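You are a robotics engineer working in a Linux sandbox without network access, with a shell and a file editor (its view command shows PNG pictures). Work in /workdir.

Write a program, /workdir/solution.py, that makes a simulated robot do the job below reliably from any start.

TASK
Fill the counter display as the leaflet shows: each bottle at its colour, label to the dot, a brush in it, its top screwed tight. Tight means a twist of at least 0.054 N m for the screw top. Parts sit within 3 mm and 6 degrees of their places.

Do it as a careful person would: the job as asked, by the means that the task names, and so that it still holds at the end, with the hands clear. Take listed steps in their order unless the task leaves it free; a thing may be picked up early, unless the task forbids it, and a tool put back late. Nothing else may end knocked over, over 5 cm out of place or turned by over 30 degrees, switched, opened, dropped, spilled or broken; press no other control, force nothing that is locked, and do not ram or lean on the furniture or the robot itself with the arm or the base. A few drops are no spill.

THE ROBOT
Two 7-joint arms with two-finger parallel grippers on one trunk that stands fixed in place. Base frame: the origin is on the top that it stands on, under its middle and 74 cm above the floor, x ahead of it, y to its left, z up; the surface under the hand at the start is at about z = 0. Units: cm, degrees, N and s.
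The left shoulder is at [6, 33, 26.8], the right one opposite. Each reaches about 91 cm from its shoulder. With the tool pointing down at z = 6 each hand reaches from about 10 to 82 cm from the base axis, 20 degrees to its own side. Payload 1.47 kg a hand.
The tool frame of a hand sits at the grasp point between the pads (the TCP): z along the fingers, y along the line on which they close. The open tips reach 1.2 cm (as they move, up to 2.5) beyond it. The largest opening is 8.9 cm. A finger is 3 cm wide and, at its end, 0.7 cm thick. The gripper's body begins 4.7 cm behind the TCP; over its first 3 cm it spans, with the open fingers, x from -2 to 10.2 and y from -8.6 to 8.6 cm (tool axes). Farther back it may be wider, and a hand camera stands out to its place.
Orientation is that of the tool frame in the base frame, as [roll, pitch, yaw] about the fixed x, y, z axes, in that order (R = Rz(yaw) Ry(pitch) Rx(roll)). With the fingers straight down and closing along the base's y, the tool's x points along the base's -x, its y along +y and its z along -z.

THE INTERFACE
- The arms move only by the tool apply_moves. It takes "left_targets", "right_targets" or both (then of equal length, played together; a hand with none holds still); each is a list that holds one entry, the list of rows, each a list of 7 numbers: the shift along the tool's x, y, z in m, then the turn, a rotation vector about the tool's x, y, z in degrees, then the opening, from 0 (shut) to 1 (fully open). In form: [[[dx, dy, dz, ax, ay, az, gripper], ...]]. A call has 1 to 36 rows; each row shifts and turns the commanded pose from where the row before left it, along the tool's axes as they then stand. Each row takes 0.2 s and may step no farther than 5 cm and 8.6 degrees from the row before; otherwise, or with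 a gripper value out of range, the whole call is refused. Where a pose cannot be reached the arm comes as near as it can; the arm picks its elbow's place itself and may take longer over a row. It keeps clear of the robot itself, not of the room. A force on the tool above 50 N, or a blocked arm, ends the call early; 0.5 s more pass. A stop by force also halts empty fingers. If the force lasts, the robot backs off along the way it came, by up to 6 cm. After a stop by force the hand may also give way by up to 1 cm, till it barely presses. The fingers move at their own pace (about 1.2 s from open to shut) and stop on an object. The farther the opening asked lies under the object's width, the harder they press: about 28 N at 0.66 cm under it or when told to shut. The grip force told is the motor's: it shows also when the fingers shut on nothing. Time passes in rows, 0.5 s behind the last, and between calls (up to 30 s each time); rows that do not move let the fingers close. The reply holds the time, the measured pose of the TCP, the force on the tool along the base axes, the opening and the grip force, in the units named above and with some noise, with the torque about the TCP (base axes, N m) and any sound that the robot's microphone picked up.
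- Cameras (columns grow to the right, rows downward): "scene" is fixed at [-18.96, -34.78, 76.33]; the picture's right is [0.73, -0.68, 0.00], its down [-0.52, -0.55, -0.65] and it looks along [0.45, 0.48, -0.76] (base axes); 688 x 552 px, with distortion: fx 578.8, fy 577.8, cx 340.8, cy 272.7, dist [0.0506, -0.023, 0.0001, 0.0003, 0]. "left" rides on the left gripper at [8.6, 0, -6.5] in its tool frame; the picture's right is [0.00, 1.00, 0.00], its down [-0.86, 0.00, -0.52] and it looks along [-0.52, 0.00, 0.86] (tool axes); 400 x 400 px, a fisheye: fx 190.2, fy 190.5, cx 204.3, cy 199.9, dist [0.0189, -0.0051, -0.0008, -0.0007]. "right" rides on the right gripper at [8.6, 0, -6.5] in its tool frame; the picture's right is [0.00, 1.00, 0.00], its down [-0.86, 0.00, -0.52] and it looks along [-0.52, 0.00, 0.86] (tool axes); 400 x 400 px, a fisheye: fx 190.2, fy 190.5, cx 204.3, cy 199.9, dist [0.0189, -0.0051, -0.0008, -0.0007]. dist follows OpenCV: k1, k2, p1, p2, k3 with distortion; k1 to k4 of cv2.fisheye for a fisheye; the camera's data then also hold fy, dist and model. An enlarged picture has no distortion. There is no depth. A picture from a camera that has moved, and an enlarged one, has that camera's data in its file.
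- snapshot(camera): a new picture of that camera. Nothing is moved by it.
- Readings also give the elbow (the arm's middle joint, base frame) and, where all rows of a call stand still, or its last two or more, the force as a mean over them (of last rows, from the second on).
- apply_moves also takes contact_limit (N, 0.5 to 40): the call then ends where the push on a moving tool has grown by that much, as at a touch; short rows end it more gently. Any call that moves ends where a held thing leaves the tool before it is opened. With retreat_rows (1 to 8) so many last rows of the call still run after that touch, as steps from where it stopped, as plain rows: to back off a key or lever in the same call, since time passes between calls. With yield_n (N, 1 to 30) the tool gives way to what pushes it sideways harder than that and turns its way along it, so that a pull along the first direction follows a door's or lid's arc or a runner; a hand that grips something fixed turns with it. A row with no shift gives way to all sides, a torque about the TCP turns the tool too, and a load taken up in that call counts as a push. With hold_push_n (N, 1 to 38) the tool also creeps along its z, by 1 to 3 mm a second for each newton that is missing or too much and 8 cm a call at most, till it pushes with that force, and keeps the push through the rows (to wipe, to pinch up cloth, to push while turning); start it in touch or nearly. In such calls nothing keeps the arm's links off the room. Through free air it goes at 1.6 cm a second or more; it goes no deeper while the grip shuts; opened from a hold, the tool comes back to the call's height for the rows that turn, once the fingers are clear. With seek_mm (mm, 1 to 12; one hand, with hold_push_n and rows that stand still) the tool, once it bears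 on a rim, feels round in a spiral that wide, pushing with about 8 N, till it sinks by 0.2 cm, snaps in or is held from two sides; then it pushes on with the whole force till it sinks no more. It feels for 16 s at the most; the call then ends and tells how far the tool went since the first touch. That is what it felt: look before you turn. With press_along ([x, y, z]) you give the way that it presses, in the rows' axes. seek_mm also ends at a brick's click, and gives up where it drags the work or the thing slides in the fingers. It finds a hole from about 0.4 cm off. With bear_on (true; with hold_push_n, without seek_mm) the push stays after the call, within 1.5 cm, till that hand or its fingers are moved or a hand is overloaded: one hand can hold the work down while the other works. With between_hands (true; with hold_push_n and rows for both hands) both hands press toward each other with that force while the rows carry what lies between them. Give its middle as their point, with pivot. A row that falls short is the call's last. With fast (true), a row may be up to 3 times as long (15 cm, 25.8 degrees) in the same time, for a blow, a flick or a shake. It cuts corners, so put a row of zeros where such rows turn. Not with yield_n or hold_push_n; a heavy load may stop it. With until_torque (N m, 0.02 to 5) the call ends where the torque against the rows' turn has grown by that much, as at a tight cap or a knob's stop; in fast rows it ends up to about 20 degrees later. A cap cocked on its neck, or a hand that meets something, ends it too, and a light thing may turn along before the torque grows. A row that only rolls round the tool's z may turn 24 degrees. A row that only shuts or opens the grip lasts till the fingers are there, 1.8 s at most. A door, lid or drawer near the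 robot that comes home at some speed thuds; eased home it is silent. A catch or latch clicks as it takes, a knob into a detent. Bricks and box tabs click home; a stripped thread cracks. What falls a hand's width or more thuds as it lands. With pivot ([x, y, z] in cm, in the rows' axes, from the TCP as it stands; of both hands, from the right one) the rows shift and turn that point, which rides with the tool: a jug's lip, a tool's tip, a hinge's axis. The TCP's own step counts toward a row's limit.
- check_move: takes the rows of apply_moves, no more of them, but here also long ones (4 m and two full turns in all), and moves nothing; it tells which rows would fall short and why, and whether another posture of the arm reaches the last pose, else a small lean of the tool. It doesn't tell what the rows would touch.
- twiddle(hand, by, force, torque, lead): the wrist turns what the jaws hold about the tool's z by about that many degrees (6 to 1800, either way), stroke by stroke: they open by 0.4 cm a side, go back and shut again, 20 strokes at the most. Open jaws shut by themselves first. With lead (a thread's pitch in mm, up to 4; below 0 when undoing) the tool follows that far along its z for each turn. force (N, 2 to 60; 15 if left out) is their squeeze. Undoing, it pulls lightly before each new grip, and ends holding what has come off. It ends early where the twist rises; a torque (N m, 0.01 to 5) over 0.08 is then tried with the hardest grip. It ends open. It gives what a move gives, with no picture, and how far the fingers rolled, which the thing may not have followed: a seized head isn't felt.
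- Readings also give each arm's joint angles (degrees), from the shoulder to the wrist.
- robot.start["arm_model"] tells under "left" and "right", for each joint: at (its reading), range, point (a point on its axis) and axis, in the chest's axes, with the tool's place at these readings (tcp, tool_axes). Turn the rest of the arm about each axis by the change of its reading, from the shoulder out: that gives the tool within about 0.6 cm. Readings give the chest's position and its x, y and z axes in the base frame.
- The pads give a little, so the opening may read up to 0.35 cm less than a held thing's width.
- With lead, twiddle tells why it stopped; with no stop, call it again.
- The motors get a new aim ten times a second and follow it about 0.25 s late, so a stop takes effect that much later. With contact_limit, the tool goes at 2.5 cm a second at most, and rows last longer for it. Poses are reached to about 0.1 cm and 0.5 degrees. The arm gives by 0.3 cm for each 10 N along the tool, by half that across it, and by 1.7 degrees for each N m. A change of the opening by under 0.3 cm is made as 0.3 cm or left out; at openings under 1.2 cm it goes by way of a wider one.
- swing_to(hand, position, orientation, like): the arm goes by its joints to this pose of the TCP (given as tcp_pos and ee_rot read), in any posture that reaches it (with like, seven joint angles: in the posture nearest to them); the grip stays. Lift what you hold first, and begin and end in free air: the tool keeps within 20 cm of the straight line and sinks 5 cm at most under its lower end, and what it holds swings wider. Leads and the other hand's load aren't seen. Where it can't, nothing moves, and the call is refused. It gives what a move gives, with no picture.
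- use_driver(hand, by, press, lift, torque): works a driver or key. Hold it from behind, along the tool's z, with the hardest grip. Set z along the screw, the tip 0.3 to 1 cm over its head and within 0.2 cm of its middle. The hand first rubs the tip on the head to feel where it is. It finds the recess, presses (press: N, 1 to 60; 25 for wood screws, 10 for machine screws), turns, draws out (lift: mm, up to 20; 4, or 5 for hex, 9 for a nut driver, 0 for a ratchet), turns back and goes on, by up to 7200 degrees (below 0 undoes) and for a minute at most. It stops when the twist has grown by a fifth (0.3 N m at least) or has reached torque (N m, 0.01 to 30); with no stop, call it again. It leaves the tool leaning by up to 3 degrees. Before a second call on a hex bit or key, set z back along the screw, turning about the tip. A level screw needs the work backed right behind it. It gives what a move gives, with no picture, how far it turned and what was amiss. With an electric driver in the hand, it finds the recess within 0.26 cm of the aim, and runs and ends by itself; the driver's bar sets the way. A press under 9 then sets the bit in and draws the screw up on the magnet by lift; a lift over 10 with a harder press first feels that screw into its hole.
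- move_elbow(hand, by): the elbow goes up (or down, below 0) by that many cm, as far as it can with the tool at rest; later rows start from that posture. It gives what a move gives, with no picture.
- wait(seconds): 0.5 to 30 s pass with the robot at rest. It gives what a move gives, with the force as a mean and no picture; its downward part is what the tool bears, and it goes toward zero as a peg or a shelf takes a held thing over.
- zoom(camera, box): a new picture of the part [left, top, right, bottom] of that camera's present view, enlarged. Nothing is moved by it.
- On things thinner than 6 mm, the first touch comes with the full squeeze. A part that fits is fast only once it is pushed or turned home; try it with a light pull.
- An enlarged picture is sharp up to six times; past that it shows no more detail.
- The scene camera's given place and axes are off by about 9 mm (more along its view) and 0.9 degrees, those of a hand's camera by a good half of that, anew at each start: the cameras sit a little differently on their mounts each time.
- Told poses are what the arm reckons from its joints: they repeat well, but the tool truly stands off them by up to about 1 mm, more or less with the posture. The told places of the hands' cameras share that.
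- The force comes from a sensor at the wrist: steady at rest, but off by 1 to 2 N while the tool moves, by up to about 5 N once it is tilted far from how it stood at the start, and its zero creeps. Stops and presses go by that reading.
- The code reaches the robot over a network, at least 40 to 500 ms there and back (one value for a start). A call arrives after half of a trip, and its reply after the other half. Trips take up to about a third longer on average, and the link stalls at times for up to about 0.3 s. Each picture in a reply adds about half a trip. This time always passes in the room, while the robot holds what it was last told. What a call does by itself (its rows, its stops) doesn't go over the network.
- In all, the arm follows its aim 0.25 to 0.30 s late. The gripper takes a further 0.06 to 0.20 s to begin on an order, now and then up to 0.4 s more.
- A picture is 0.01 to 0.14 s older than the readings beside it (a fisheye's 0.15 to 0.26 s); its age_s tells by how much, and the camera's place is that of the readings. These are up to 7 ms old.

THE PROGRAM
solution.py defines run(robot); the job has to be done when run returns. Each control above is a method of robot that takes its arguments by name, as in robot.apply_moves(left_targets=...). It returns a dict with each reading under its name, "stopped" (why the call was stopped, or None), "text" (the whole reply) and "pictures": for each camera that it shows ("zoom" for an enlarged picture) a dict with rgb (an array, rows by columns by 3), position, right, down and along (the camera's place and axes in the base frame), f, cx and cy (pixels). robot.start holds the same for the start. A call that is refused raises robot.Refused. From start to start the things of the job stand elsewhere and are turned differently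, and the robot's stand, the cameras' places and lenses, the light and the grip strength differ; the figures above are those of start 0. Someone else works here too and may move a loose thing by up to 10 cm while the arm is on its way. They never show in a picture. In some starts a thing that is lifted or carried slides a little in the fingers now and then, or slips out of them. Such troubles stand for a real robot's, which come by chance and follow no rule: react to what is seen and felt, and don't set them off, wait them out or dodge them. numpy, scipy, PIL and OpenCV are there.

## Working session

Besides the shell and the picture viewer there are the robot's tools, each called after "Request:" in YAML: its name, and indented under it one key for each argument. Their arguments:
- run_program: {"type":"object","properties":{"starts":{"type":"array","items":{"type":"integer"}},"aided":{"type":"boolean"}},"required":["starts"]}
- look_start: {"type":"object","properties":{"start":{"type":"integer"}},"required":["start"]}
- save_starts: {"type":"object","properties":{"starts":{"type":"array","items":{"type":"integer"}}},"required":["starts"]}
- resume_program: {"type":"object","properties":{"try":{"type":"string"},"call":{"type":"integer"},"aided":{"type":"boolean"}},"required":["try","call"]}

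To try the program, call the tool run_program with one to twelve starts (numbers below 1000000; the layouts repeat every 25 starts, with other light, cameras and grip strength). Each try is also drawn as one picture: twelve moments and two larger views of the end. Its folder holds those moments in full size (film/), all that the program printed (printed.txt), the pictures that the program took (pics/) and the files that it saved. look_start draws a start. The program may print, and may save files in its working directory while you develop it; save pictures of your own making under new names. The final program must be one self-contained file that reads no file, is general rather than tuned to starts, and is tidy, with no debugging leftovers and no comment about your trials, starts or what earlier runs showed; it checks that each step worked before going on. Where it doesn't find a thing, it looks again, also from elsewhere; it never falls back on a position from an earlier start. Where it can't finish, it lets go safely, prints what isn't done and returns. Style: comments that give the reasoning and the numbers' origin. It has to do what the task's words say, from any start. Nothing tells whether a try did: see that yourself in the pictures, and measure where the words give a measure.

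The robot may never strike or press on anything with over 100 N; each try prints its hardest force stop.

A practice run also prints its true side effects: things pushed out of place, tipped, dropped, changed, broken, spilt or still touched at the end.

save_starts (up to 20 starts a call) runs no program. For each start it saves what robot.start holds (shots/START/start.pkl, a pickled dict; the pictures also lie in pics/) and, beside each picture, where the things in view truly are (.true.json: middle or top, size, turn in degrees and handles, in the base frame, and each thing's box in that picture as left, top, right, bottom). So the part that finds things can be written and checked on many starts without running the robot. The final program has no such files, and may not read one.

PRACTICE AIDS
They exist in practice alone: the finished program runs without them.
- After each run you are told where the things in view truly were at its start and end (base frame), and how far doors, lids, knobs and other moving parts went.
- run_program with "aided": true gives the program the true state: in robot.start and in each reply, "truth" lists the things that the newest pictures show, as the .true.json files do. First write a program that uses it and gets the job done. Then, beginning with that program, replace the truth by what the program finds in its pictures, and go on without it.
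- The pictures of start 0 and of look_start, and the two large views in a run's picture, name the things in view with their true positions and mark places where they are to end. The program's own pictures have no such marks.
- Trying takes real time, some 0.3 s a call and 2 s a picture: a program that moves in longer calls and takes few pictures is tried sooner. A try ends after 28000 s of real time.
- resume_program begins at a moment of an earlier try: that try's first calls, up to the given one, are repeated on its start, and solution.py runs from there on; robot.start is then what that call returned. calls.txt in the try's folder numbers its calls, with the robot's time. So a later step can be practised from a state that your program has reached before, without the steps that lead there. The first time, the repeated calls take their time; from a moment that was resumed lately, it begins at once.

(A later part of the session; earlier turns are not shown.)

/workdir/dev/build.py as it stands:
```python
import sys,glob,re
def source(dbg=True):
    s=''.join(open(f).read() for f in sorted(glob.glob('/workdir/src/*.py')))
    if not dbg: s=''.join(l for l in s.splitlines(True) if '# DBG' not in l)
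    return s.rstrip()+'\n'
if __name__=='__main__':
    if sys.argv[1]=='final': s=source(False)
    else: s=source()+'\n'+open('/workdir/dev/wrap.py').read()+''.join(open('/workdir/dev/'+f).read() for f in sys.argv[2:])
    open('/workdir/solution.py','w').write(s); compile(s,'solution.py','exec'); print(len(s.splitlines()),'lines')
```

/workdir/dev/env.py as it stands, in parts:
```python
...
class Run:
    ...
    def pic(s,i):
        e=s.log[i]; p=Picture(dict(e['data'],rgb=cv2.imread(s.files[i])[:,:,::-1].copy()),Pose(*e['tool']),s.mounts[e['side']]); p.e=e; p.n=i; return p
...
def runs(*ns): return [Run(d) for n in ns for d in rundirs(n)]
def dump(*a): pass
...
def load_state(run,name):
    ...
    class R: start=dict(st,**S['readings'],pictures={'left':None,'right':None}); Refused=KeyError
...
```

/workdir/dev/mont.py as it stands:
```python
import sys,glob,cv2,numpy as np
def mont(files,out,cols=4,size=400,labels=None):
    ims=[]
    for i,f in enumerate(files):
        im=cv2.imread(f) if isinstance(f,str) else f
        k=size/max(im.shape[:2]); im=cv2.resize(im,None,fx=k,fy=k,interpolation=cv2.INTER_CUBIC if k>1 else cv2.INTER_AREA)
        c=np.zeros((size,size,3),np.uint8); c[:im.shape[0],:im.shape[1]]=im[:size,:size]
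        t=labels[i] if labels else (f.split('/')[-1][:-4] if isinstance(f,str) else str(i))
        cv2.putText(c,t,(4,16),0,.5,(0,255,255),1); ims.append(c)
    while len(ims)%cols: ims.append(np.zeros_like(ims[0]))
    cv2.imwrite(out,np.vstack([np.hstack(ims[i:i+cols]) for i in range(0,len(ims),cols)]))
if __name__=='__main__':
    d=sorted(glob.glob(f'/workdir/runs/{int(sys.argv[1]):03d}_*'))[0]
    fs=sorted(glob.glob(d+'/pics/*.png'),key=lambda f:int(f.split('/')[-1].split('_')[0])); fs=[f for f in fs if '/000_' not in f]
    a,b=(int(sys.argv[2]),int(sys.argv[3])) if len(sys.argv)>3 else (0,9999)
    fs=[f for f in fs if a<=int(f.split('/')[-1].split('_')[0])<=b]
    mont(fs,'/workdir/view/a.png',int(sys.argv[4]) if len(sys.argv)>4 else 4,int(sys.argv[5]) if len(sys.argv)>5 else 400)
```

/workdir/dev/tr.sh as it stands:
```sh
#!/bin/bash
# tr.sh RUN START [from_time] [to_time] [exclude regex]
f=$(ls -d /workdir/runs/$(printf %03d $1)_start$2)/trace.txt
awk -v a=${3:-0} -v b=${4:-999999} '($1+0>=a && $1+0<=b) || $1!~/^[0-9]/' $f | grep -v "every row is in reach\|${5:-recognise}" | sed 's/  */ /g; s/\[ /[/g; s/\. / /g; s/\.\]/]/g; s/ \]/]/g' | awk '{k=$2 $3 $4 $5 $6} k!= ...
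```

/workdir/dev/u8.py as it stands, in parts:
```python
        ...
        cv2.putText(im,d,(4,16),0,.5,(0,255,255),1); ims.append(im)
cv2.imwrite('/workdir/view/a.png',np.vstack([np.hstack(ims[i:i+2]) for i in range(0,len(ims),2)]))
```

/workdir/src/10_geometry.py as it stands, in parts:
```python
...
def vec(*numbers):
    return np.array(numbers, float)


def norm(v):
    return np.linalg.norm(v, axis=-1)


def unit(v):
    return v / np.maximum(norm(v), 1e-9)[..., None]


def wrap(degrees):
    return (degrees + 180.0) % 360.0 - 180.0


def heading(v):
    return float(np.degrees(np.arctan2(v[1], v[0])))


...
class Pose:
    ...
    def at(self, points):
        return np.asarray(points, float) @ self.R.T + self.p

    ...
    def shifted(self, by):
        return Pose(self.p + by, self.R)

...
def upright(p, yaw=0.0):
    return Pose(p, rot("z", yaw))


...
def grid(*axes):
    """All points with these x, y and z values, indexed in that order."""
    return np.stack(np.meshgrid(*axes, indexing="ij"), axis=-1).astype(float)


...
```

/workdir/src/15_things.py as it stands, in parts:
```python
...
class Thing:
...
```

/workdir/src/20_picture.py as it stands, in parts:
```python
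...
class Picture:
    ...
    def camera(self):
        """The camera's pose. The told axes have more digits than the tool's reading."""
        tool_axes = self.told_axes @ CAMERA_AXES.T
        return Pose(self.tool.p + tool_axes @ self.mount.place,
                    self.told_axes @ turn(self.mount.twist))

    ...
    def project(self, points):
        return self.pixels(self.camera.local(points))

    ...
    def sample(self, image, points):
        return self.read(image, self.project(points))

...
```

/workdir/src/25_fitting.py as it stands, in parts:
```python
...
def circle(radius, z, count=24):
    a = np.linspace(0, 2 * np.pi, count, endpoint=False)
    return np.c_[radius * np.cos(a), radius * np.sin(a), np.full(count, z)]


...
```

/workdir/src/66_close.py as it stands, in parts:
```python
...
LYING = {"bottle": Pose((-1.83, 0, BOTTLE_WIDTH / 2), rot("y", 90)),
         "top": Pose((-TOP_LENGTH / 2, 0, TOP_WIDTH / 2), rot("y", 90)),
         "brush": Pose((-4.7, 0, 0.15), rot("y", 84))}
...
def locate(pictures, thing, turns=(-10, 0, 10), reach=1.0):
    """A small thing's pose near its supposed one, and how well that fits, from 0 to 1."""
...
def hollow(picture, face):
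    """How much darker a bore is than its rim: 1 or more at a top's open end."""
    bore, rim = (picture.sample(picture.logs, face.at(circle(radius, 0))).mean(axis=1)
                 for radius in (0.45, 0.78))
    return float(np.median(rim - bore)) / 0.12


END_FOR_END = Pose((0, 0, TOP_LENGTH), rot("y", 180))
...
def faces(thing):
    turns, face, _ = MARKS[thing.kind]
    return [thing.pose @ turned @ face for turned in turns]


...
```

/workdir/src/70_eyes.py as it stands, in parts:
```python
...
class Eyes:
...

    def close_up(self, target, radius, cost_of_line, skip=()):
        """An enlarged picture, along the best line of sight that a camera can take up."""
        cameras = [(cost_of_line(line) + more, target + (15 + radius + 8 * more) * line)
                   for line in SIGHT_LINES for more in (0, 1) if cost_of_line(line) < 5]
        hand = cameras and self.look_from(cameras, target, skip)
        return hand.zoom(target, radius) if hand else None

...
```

```bash
cd /workdir; W=170 dev/tr.sh 27 7 440 2370 "recognise\|marks\|plan \|gripped" | head -70; echo; W=170 dev/tr.sh 27 3 400 2370 "recognise\|marks\|plan \|gripped" | head -120
```

```text
440 PUT home 2.3 [18.7 20.65 5.5] [77 19 0 104 -0 57 45]
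445 dots [0, 1, 2] [0.04 0.01 0] 0.14
457 feel top -0.02 0.04
460 TIGHTEN [(np.float64(4.2), 'left', array([107., -98., -46., 168., -48., 107., -20])), (np.float64(0.7), 'right', array([77., 19., 0., 103., -0., 57., -105]))]
468 dots [0, 1] [0.05 -0.02 0] 0.02
527 TEXT apply_moves ['stopped in row 13 (right hand): the torque grew by the amount asked; the commanded pose is now the measured one']
532 screw tight 710.4 [0 0.05 0.06 0.09]
537 DONE top 1 (array([0.1 , -0.04, -0.5]), -90.0, 0)
537 REFUSED swing_to it found no way there; nothing moved [9.95 -25 0 55 0 35 0] [42.4, -25.0, 0.6, 54.9, 1.2, 35.1, -0.3] [68.7, 20.0, 9.0, 103.7, -3.7, 56.6, -82.1]
576 TROUBLE a top isn't where it was
600 spots [0.97 0.73 0.71 0.7 0.69 0.62 0.61 0.52 0.51 0.47 0.47 0.45 0.43 0.38 0.28 0.26 0.24 0.24]
606 TAKE top 3 [27.33 36.64 0.95] left lean 90.0 [11 -47 -27 175 -26 52 -29]
610 confirm top 0.87 [-0.11 -0.01 0] 0.38 0.87
617 PUT shift 2.3 [32.37 16.99 0.95] [31 -22 0 163 0 39 -6]
630 set down top 0.02 [-0.7 0 0.3]
633 TAKE top 3 [31 18 0.95] right lean 58.0 [78 41 1 84 -31 73 -50]
650 confirm top 0.93 [-0.1 -0.11 0] 0.18 0.5
657 PUT home 2.3 [19.14 5.74 5.5] [4 -11 39 153 83 64 -138]
662 dots [1, 0] [-0.03 0.01 0] -0.01
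674 feel top -0.06 0.04
678 TIGHTEN [(np.float64(1.3), 'left', array([64., -29., 0., 155., 0., 54., 156])), (np.float64(0.6), 'right', array([71., -7., -0., 136., -0., 51., -140]))]
683 dots [1, 2, 3, 4] [0.1 0.02 0] -0.01
748 TEXT apply_moves ['stopped in row 17 (right hand): the torque grew by the amount asked; the commanded pose is now the measured one']
755 screw tight 717.4 [0 0.04 0.04 0.04 0.09 0.09]
760 DONE top 2 (array([-0.31, 14.89, -0.5]), -90.0, 0)
765 confirm card 0.88 [-0.4 -0.02 -0] 0.82 0.82
765 TAKE card 0 [32.15 -12.19 6.1] right lean 0.03 [23 -24 15 148 7 56 -60]
770 confirm card 1.0 [-0.03 0.06 0] 0.16 0.91
778 PUT home 2.3 [23.25 8.43 0.8] [67 -3 -0 123 -0 60 -24]
781 dots [1, 2, 3, 4] [-0.1 -0.04 0] 0.01
798 card heights {np.float64(1.0): np.float64(-0.008692152914956175), np.float64(-1.0): np.float64(-0.015567128778465111)} 0.02
802 corner 0.0 [-6.51 0.05 0.02]
805 corner -0.08 [-6.51 -0.15 0]
808 corner 0.08 [-6.48 0.21 -0]
811 corner -0.16 [-6.45 -0.21 0.02]
814 corner 0.16 [-6.52 0.15 0.01]
817 corner -0.24 [-6.52 -0.2 -0]
820 corner 0.24 [-6.49 0.21 -0]
824 corner -0.32 [-6.52 -0.38 -0]
827 corner 0.32 [-6.56 0.3 0.03]
830 corner -0.4 [-6.48 -0.31 0.02]
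834 corner 0.4 [-6.5 0.38 -0.01]
835 TROUBLE the card's corner doesn't find the slot
835 PUT home 2.3 [23.3 8.33 0.8] [67 -3 0 123 0 60 -24]
837 dots [1, 2, 3, 4] [0.01 0 0] -0.02
854 card heights {np.float64(1.0): np.float64(-0.013632534074730529), np.float64(-1.0): np.float64(0.007855822226939146)} -0.08
856 corner 0.0 [-6.46 0.02 -0.03]
861 corner -0.08 [-6.49 -0.01 -0.43]
866 wall -0.12 [-8.12 -0.05 -0.39] [-0.7 0.4 -0.6]
868 pressed [-0.9 -2 1] [-0.33 -0.15 0.02]
871 level 0.12 0 [-8.13 -0.07 -0.51] [7.86 -0.06 -0.14] [-0.2 -0.5 -0.1] [-0.24 -0.14 -0.02]
872 pressed [-0.6 -4.8 2] [-0.57 -0.1 0.03]
876 level 0.2 0 [-8.2 -0.12 -0.61] [7.8 -0.05 -0.56] [0 -4.6 0.1] [-0.57 -0.13 -0.01]
879 card down 0.74 [-0.4 -2.9 1.6] [-0.43 -0.03 0.02]
880 pressed [-0.6 -2.3 -1.2] [-0.56 -0.08 0.03]
882 level 0.15 0.4 [-8.18 -0.09 -0.58] [7.8 -0.05 0.3] [-0.3 -1.1 -1.3] [-0.45 -0.09 0.01]
883 pressed [-0.4 -3.3 -1] [-0.61 -0.1 0.1]
886 level 0.15 -0.4 [-8.42 -0.03 -0.42] [7.58 -0.1 -0.51] [-0.6 -3.2 -0.6] [-0.48 -0.05 0.09]
890 card down 0.15 [-0.5 0.8 0] [-0.11 -0.11 0.07]
893 DONE card 1 (array([0 , 0.05, 0]), -89.0, 0)
905 REPORT square bottle (-0.0 0.2 z3.7 y0 t0) (0.0 0.1 z3.7 y1 t0)
905 REPORT bottle brush insert (-0.1 0.1 z4.5 y26 t0) (-0.0 0.2 z4.5 y57 t0)
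905 REPORT screw top (-0.0 0.2 z6.7 y-2 t0)
905 REPORT header card (-0.1 0.1 z6.3 y-1 t0)
905 END real 439.59 cpu 65.13

403 TROUBLE the left hand fell short by 0.6 cm
403 DONE bottle 1 (array([-0.86, 0.53, 0.65]), 90.0, 0)
423 TAKE bottle 1 [10.8 -45.46 1.85] right lean 38.0 [-42 -13 -45 152 -0 74 -165]
431 confirm bottle 0.91 [-0.03 -0.1 0] 0.17 0.99
441 PUT home 2.3 [23.6 -28.93 1.2] [-37 -42 5 173 35 77 -141]
444 dots [2, 3, 4, 5] [-0.56 -0.62 0] -1.06
454 feel bottle 0.91
458 TEXT apply_moves ['the right tool went since the first touch: [0.0, -0.03, -0.88]', 'stopped in row 2 (right hand): it sank and bears again, or is held from two sides
458 sought [-0.07 -0.02 -0.07] [0.45 0.4 -0.06]
463 DONE bottle 2 (array([-0.09, -0.03, 0.65]), 90.0, 0)
463 TAKE brush 0 [24.65 -41.34 5.5] right lean 15.0 [-31 -35 -2 160 6 68 -156]
477 confirm brush 0.81 [-0.1 -0.17 -0] 0.0 0.96
485 PUT home 2.3 [22.95 -33.37 1.9] [-8 -50 -0 166 6 78 -160]
489 dots [1, 2] [0.06 -0.01 0] -0.07
497 feel brush 0.0 0.0 -0.03
501 DONE brush 1 (array([-0.04, 0.03, -2.1]), -62.0, 0)
501 TAKE brush 1 [20.65 -41.34 5.5] right lean 15.0 [-30 -45 -9 165 0 73 -155]
515 confirm brush 0.85 [-0.14 -0.16 -0] 0.0 0.96
524 PUT home 2.3 [22.98 -28.43 1.9] [0 -51 4 166 12 78 -151]
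529 dots [2, 3] [-0 -0.01 0] -0.07
538 feel brush 0.0 0.0 -0.04
542 DONE brush 2 (array([0.02, -0.08, -2.1]), -60.0, 0)
546 TAKE top 0 [39.04 -16.47 0.95] left lean 58.0 [73 32 -3 100 -39 55 -65]
564 confirm top 0.94 [-0.01 0.08 0] 0.2 0.51
564 TROUBLE the top is turned otherwise than it seemed
568 TAKE top 0 [22.4 -0.76 0.95] right lean 58.0 [68 2 -29 142 39 54 43]
588 confirm top 0.88 [-0.13 0.08 0] 0.16 0.5
596 PUT home 2.3 [22.93 -33.42 5.5] [-56 -17 1 158 30 91 -159]
606 dots [2, 3, 4, 5] [-0.05 -0.08 0] -0.04
621 feel top -0.06 0.02
625 TIGHTEN [(np.float64(1.5), 'left', array([76., 50., 0., 54., -0., 76., 75])), (np.float64(4.3), 'right', array([61., -100., -45., 169., -47., 108., -7]))]
644 dots [0, 1] [0.09 -0.02 0] -0.03
654 TEXT check_move ["left hand would fall short: row 10, 11, 12, 13, 14, 15 (row 10: the arm would meet the robot's body; short by 0.0 cm and 9.0 degrees; another postur
717 TEXT apply_moves ['stopped in row 23 (left hand): the torque grew by the amount asked; the commanded pose is now the measured one']
724 screw tight 716.6 [0 0.05 0.07 0.08 0.1]
730 DONE top 1 (array([-12.33, 31.76, -5.5]), -117.0, 0)
730 TAKE top 1 [10.57 -1.67 1.7] left lean 38.0 [31 11 25 133 30 63 36]
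738 confirm top 0.62 [-0.17 -0.06 0] 0.0 0.38
747 PUT home 2.3 [22.88 -28.46 5.5] [47 36 18 86 31 62 76]
755 dots [0, 1, 2] [0.01 -0.01 0] -0.01
769 feel top -0.01 0.02
773 TIGHTEN [(np.float64(0.4), 'left', array([75., 36., 0., 77., -0., 67., 134])), (np.float64(3.7), 'right', array([86., -106., -47., 167., -51., 115., -74]))]
777 dots [0, 1, 2, 3] [-0.04 0.08 0] -0.07
786 TEXT check_move ['left hand would fall short: row 12, 13, 14, 15, 16, 17, 18 (row 12: the arm would meet the other arm; short by 0.0 cm and 7.0 degrees; another postu
848 TEXT apply_moves ['stopped in row 5 (left hand): the torque grew by the amount asked; the commanded pose is now the measured one']
855 screw tight 720.9 [0 0.05 0.07 0.07 0.14]
861 DONE top 2 (array([-0.05, -0.07, -0.5]), -87.0, 0)
872 confirm card 0.67 [-0.26 -0.05 -0] 1.29 0.82
872 TAKE card 0 [35.92 -43.9 6.1] right lean 0.03 [-20 -27 -0 150 -0 57 -117]
882 confirm card 0.97 [-0.08 0.21 0] 0.24 0.91
891 PUT home 2.3 [18.81 -20.88 0.8] [14 -72 21 164 20 87 110]
898 dots [1, 2, 3, 4] [-0.06 -0.01 0] -0.05
917 card heights {np.float64(1.0): np.float64(0.2822505149248329), np.float64(-1.0): np.float64(0.12438385814979114)} 0.57
921 corner 0.0 [-6.48 0.08 0.02]
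924 corner -0.08 [-6.56 -0.09 0.02]
928 corner 0.08 [-6.49 0.11 -0]
932 corner -0.16 [-6.57 -0.09 0.01]
936 corner 0.16 [-6.47 0.09 0.01]
939 corner -0.24 [-6.51 -0.23 0.01]
943 corner 0.24 [-6.55 0.22 0.04]
947 corner -0.32 [-6.51 -0.33 0.03]
950 corner 0.32 [-6.54 0.32 0.02]
954 corner -0.4 [-6.47 -0.41 0.03]
957 corner 0.4 [-6.44 0.38 0.03]
959 TROUBLE the card's corner doesn't find the slot
959 PUT home 2.3 [18.8 -20.82 0.8] [14 -72 20 164 20 88 110]
963 dots [1, 2, 3, 4] [0.02 0.02 0] 0.0
982 card heights {np.float64(1.0): np.float64(-0.0043556931661474785), np.float64(-1.0): np.float64(0.0314738838556341)} -0.13
986 corner 0.0 [-6.48 -0.02 -0.12]
990 corner -0.08 [-6.54 -0.04 -0]
995 corner 0.08 [-6.53 0.04 -0.53]
1001 wall -0.23 [-8.23 0.07 -0.52] [0 0.5 0.8]
1002 pressed [0.1 2 1.1] [0.37 -0.05 0.01]
1007 level 0.12 0 [-8.3 0.06 -0.47] [7.7 0.09 -0.45] [0.5 2.2 1] [0.43 -0.04 0]
1011 card down 0.0 [0.8 -0.7 2] [0.31 -0.07 0]
1016 DONE card 1 (array([-0.02, -0.06, 0]), 89.0, 0)
1028 REPORT square bottle (-0.1 -0.0 z3.7 y1 t0) (-0.1 0.1 z3.7 y1 t0)
1028 REPORT bottle brush insert (-0.1 0.1 z4.5 y-149 t0) (0.0 -0.0 z4.5 y-151 t0)
1028 REPORT screw top (-0.1 0.1 z6.7 y-176 t0)
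1028 REPORT header card (-0.1 0.1 z6.3 y0 t0)
1028 END real 474.83 cpu 62.92
```

```bash
cd /workdir; W=200 dev/tr.sh 27 3 340 404 "recognise\|plan " | tail -12;  grep -h -B4 "turned otherwise" runs/02[67]_start*/trace.txt | grep -v "in reach\|plan" | cut -c1-110; cat dev/env.py | head -70
```

```text
353 confirm bottle 0.71 [-0.02 0.02 0] 0.22 0.72
360 gripped bottle left 2.79 [-0.02 0.04 -0.03]
362 PUT home 2.3 [23.59 -33.87 1.2] [69 37 7 86 -0 42 164]
373 dots [0, 1] [0.06 0.07 0] 0.01
381 feel bottle 0.83
399 TEXT apply_moves ['the left tool went since the first touch: [-0.86, 0.61, 0.0]']
399 sought [0.59 -0.85 -0.14] [0.06 -0.9 0.56]
403 TROUBLE the left hand fell short by 0.6 cm
403 DONE bottle 1 (array([-0.86, 0.53, 0.65]), 90.0, 0)
712 marks top [  nan -0.66]
712 TAKE top 0 [38.07 31.85  0.95] right lean 58.0 [ 83.  54. -11.  65. -26.  59. -85.]
727 confirm top 0.94 [0.18 0.02 0.  ] 0.12 0.49
727 TROUBLE the top is turned otherwise than it seemed
--
1046 marks top [ nan -0.6]
1046 TAKE top 1 [40.21 50.53  0.95] left lean 58.0 [  3. -18. -22. 164. -78.  27. -69.]
1050 confirm top 0.94 [0.08 0.21 0.  ] 0.04 0.5
1050 TROUBLE the top is turned otherwise than it seemed
--
432 marks top [ nan -0.5]
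432 TAKE top 2 [41.7  39.57  0.95] right lean 58.0 [  75.   58.   -7.   60.  -27.   44. -112.]
453 confirm top 0.94 [0.03 0.02 0.  ] 0.17 0.49
453 TROUBLE the top is turned otherwise than it seemed
466 marks top [  nan -0.19]
466 TAKE top 2 [26.46 49.56  0.95] left lean 90.0 [-39. -29.   0. 168.   0.  41. -44.]
470 confirm top 0.92 [-0.07 -0.11  0.  ] 0.29 0.86
470 TROUBLE the top is turned otherwise than it seemed
--
622 marks top [ nan 0.34]
622 TAKE top 1 [31.85 28.62  0.95] left lean 58.0 [-26. -22.   2. 166.  40.  53.  45.]
627 confirm top 0.92 [ 0.05 -0.15  0.  ] 0.08 0.5
627 TROUBLE the top is turned otherwise than it seemed
632 marks top [  nan -0.44]
632 TAKE top 1 [38.09 31.84  0.95] right lean 58.0 [ 83.  54. -11.  65. -26.  60. -85.]
648 confirm top 0.94 [0.13 0.07 0.  ] 0.18 0.49
648 TROUBLE the top is turned otherwise than it seemed
--
546 marks top [ nan -0.1]
546 TAKE top 0 [ 39.04 -16.47   0.95] left lean 58.0 [ 73.  32.  -3. 100. -39.  55. -65.]
564 confirm top 0.94 [-0.01  0.08  0.  ] 0.2 0.51
564 TROUBLE the top is turned otherwise than it seemed
import sys,glob,pickle,time
sys.path.insert(0,'/workdir/dev')
import build
from mont import mont
exec(compile(build.source(),'sol','exec'))
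def dbg(*a,**k): pass
np.set_printoptions(precision=2,suppress=True,linewidth=200)
def rpose(r,h): return Pose(r[h+'_tcp_pos'],Rotation.from_euler('xyz',r[h+'_ee_rot'],degrees=True).as_matrix())
def rundirs(n): return sorted(glob.glob(f'/workdir/runs/{n:03d}_*'),key=lambda d:int(d.split('start')[-1]))
class Run:
    def __init__(s,d):
        s.d=d; s.n=int(d.split('start')[-1]); P=pickle.load(open(d+'/log.pkl','rb')); s.log=P['log']; s.start=P['start']; s.mounts={}
        for h,(p,t) in P['mounts'].items(): m=s.mounts[h]=Mount(); m.place,m.twist=p,t
        s.files=sorted([f for f in glob.glob(d+'/pics/*.png') if '/000_' not in f],key=lambda f:int(f.split('/')[-1].split('_')[0]))[-len(s.log):]
    def pic(s,i):
        e=s.log[i]; p=Picture(dict(e['data'],rgb=cv2.imread(s.files[i])[:,:,::-1].copy()),Pose(*e['tool']),s.mounts[e['side']]); p.e=e; p.n=i; return p
    def truth(s):
        out=[]
        for e in s.log:
            for t in e['truth'] or []:
                if not any(o['name']==t['name'] and norm(vec(*o['centre'])-t['centre'])<.8 for o in out): out.append(t)
        return out
def runs(*ns): return [Run(d) for n in ns for d in rundirs(n)]
def dump(*a): pass
def truth_of(*a): pass
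def load_state(run,name):
    d=run.d if hasattr(run,'d') else run; S=pickle.load(open(sorted(glob.glob(f'{d}/state_{name}*.pkl'))[0],'rb')); st=pickle.load(open(d+'/log.pkl','rb'))['start']
    class R: start=dict(st,**S['readings'],pictures={'left':None,'right':None}); Refused=KeyError
    job=Job(R); room=job.room
    for t in S['things']:
        th=Thing(t['kind'],Pose(*t['pose'])); th.home,th.marks,th.colour=t['home'],t['marks'],t['colour']; room.things.append(th)
    for t,th in zip(S['things'],room.things): th.base=None if t['base'] is None else room.things[t['base']]
    for h,H in zip(S['hands'],room.hands):
        H.load=None if h['load'] is None else room.things[h['load']]; H.hold=h['hold'] and Pose(*h['hold']); H.asked=h['asked']; H.failed_postures=h['failed']; H.mount.place,H.mount.twist=h['mount']
        if H.side==S['working']: job.mover.working=H
    room.sides=S['sides']; job.eyes.dot_colours=S['dots']
    if S['field'] is not None: room.furniture.field=S['field'].astype(float)
    return job
_S={}
```

```bash
cd /workdir/dev; cat > v1.py <<'E'
from env import *
out=[]
for r in runs(22,23,24,25,26,27):
    for i,e in enumerate(r.log):
        if e['tag']=='close_up' and e['up'] in('study','examine') or (e['tag']=='take' and e['load'] is None):
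            tgt=e['args'][0]
            T=[t for t in e['truth'] or [] if t['name']=='screw top' and norm(vec(*t['centre'])-tgt)<2]
            if not T: continue
            t=T[0]; p=r.pic(i); c=vec(*t['centre'])
            if t['tilt']<10: th=Thing('top',upright(c*(1,1,0))); 
            elif t['tilt']>170: th=Thing('top',upright(c*(1,1,0))@END_FOR_END)
            else:
                sc,pose=locate([p],Thing('top',LYING['top'].shifted(c*(1,1,0))),range(0,180,10),0.3); th=Thing('top',pose)
                if sc<0.6: continue
            for k,f in enumerate(faces(th)):
                cs=unit(p.camera.p-f.p)@f.R[:,2]
                if cs>0.33:
                    s=np.linspace(-1.2,1.2,60)
                    up=f.R.T@(p.camera.p-f.p); a=heading(up)
                    g=f@upright((0,0,0),a)
                    im=p.sample(p.rgb,g.at(grid(s,s,[0])[:,:,0]))
                    out.append(dict(im=im,cs=cs,h=hollow(p,f),tilt=t['tilt'],key=(r.d[-12:],i),yaw=t['yaw'],head=heading(f.R[:,2]),logs=p.sample(p.logs,g.at(grid(s,s,[0])[:,:,0])).mean(axis=2)))
pickle.dump(out,open('/tmp/ends.pkl','wb')); print(len(out))
out=[o for o in out if 10<o['tilt']<170]; out.sort(key=lambda o:o['h']); print(len(out))
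W=16; can=np.zeros((76*((len(out)+W-1)//W),76*W,3),np.uint8)
for n,o in enumerate(out):
    y,x=divmod(n,W); can[y*76+14:y*76+74,x*76:x*76+60]=o['im'][:,:,::-1]
    cv2.putText(can,'%.1f c%d %d'%(o['h'],o['cs']*10,round(wrap(o['head']-o['yaw'])/90)),(x*76,y*76+11),0,.36,(0,255,255))
cv2.imwrite('/workdir/view/a.png',can)
E
python3 v1.py
```

```text
52
32
```

View /workdir/view/a.png

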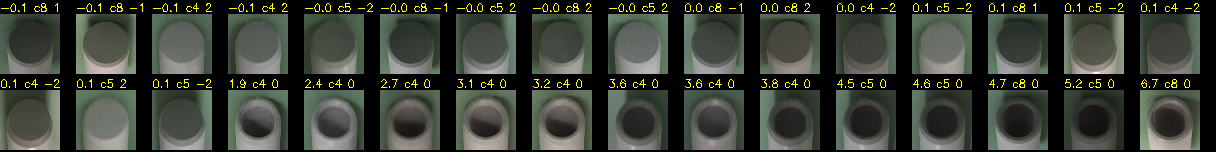

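```bash
cd /workdir/dev; cat > v2.py <<'E'
from env import *
ims=[]
for r in runs(26,27):
    S=load_state(r,'seen')
    for i,e in enumerate(r.log):
        if e['tag']=='close_up' and e['up']=='study':
            tgt=e['args'][0]
            th=min(S.room.things,key=lambda t:norm(t.middle-tgt))
            if th.kind!='top' or norm(th.middle-tgt)>.1: continue
            p=r.pic(i); im=p.rgb[:,:,::-1].copy()
            T=min([t for t in e['truth'] if t['name']=='screw top'],key=lambda t:norm(vec(*t['centre'])-tgt),default=None)
            for f in faces(th):
                if unit(p.camera.p-f.p)@f.R[:,2]>.33:
                    for rad in(.45,.78):
                        for q in p.project(f.at(circle(rad,0))): cv2.circle(im,tuple(np.int32(q)),1,(0,0,255),-1)
                    cv2.putText(im,'%s %.1f'%(r.d[-7:],hollow(p,f)),(5,25),0,.9,(0,255,255),2)
            print(r.d[-11:],int(e['t']),T and vec(*T['centre'])-tgt, T and round(wrap(2*(T['yaw']-heading(th.pose.R[:,2])))/2,1))
            ims.append(cv2.resize(im,(200,200)))
while len(ims)%7: ims.append(ims[0]*0)
cv2.imwrite('/workdir/view/a.png',np.vstack([np.hstack(ims[i:i+7]) for i in range(0,len(ims),7)]))
E
python3 v2.py
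```

```text
/026_start3 686 [8.52 4.72 0.05] -61.9
/026_start3 929 [-8.14 20.43  0.05] 67.1
/026_start7 833 [ 0.04 -0.03  0.05] 0.4
/026_start7 894 [-10.24  -5.63   0.05] -61.1
/026_start9 541 [0.06 0.07 0.05] 0.1
/026_start9 585 [ 1.76 13.97  0.05] 43.9
/026_start9 918 [-0.06  0.08  0.05] -0.2
/026_start9 1189 [-21.53 -22.53   0.05] 65.1
026_start14 524 [ 0.03 -0.01  0.05] 0.4
026_start14 626 [ 0.   -0.02  0.05] 0.3
026_start14 712 [-16.77   9.45   0.05] -78.7
026_start14 822 [ -2.53 -43.88   0.75] -57.0
026_start14 1045 [-27.11 -50.33   0.75] 59.4
/027_start0 373 [-8.62 11.23  0.05] 85.1
/027_start0 432 [-20.6   11.23   0.05] -65.7
/027_start0 465 [-5.36  1.24  0.05] -38.8
/027_start0 472 [-0.1  -0.1   0.05] 0.4
/027_start3 545 [-8.14 20.47  0.05] 67.1
/027_start3 567 [8.5  4.76 0.05] -61.8
/027_start7 546 [ 0.03 -0.03  0.05] 0.2
/027_start7 605 [-10.23  -5.64   0.05] -61.1
027_start14 448 [ 0.   -0.03  0.05] 0.3
027_start14 621 [ 0.05 -0.02  0.05] 0.5
027_start14 632 [-6.19 -3.24  0.05] -75.6
027_start14 665 [ 0.06 -0.01  0.05] 0.7
```

View /workdir/view/a.png

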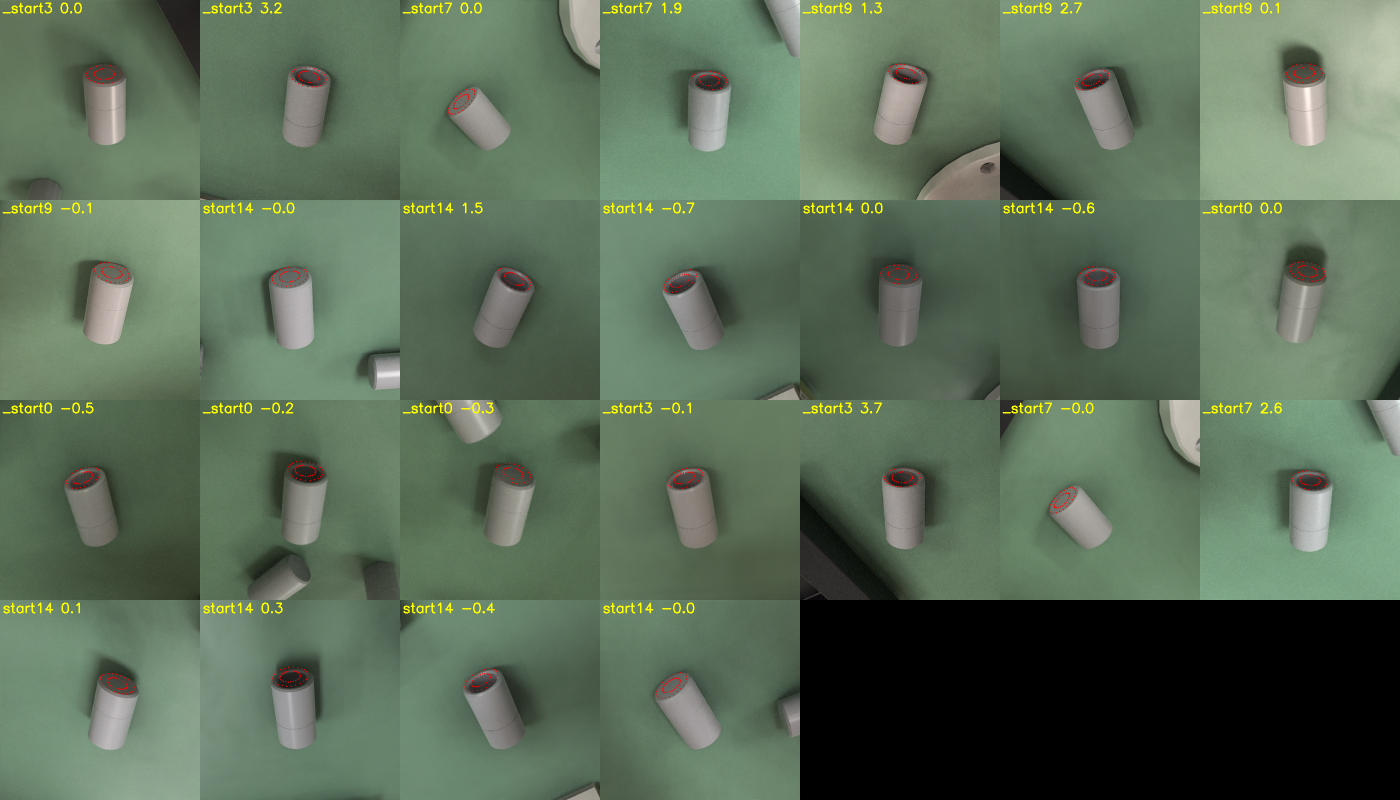

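```bash
cd /workdir/dev; cat > v3.py <<'E'
from env import *
out=[]
def disc(p,f,r=0.5):
    pts=np.vstack([circle(x,0) for x in np.linspace(r/4,r,4)])
    return p.sample(p.logs,f.at(pts)).mean(axis=1)
for r in runs(22,23,24,25,26,27):
    try: S=load_state(r,'seen')
    except Exception: continue
    for i,e in enumerate(r.log):
        if e['tag']=='close_up' and e['up'] in('study','examine') or (e['tag']=='take' and e['load'] is None):
            tgt=e['args'][0]
            th=min(S.room.things,key=lambda t:norm(t.middle-tgt))
            if th.kind!='top' or norm(th.middle-tgt)>(2 if e['up']=='examine' else .3): continue
            p=r.pic(i); sc,pose=locate([p],th); t2=Thing('top',pose)
            if sc<.5: continue
            for f,f2 in zip(faces(th),faces(t2)):
                cs=unit(p.camera.p-f.p)@f.R[:,2]
                if cs>0.33:
                    s=np.linspace(-1.2,1.2,60); g=f2@upright((0,0,0),heading(f2.R.T@(p.camera.p-f2.p)))
                    im=p.sample(p.rgb,g.at(grid(s,s,[0])[:,:,0]))
                    d=disc(p,f2,.62)
                    out.append(dict(im=im,cs=cs,h=hollow(p,f),h2=hollow(p,f2),sp=(np.percentile(d,92)-np.percentile(d,8))/.12,up=th.pose.is_upright))
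for o in out: o['m']=max(o['h2'],0)+o['sp']
out.sort(key=lambda o:o['m']); print(len(out)); 
print(np.array([o['m'] for o in out]))
out=[o for o in out if not o['up'] or o['m']>.4]
W=16; can=np.zeros((76*((len(out)+W-1)//W),86*W,3),np.uint8)
for n,o in enumerate(out):
    y,x=divmod(n,W); can[y*76+14:y*76+74,x*86:x*86+60]=o['im'][:,:,::-1]
    cv2.putText(can,'%.1f %.1f %.1f'%(o['h'],o['h2'],o['sp']),(x*86,y*76+11),0,.36,(0,255,255))
cv2.imwrite('/workdir/view/a.png',can)
E
python3 v3.py
```

```text
103
[ 0.14  0.16  0.16  0.18  0.18  0.18  0.2   0.21  0.21  0.21  0.22  0.22  0.23  0.23  0.25  0.27  0.3   0.36  0.37  0.37  0.41  0.42  0.45  0.45  0.46  0.52  0.55  0.56  0.56  0.57  0.57  0.58  0.58
  0.6   0.62  0.65  0.66  0.67  0.68  0.69  0.69  0.7   0.7   0.74  0.81  0.82  0.83  0.83  0.83  0.85  0.86  0.86  0.86  0.89  0.9   0.96  0.97  0.97  1.01  1.04  1.05  1.13  1.13  1.22  1.22  1.3
  4.57  4.67  5.39  5.79  6.37  6.77  7.    7.07  7.15  7.3   7.53  7.61  7.67  7.67  7.68  7.71  7.8   8.    8.01  8.12  8.13  8.27  8.36  8.39  8.94  9.04  9.05  9.53 10.54 10.66 11.01 11.32 11.36
 11.75 11.82 11.84 12.23]
```

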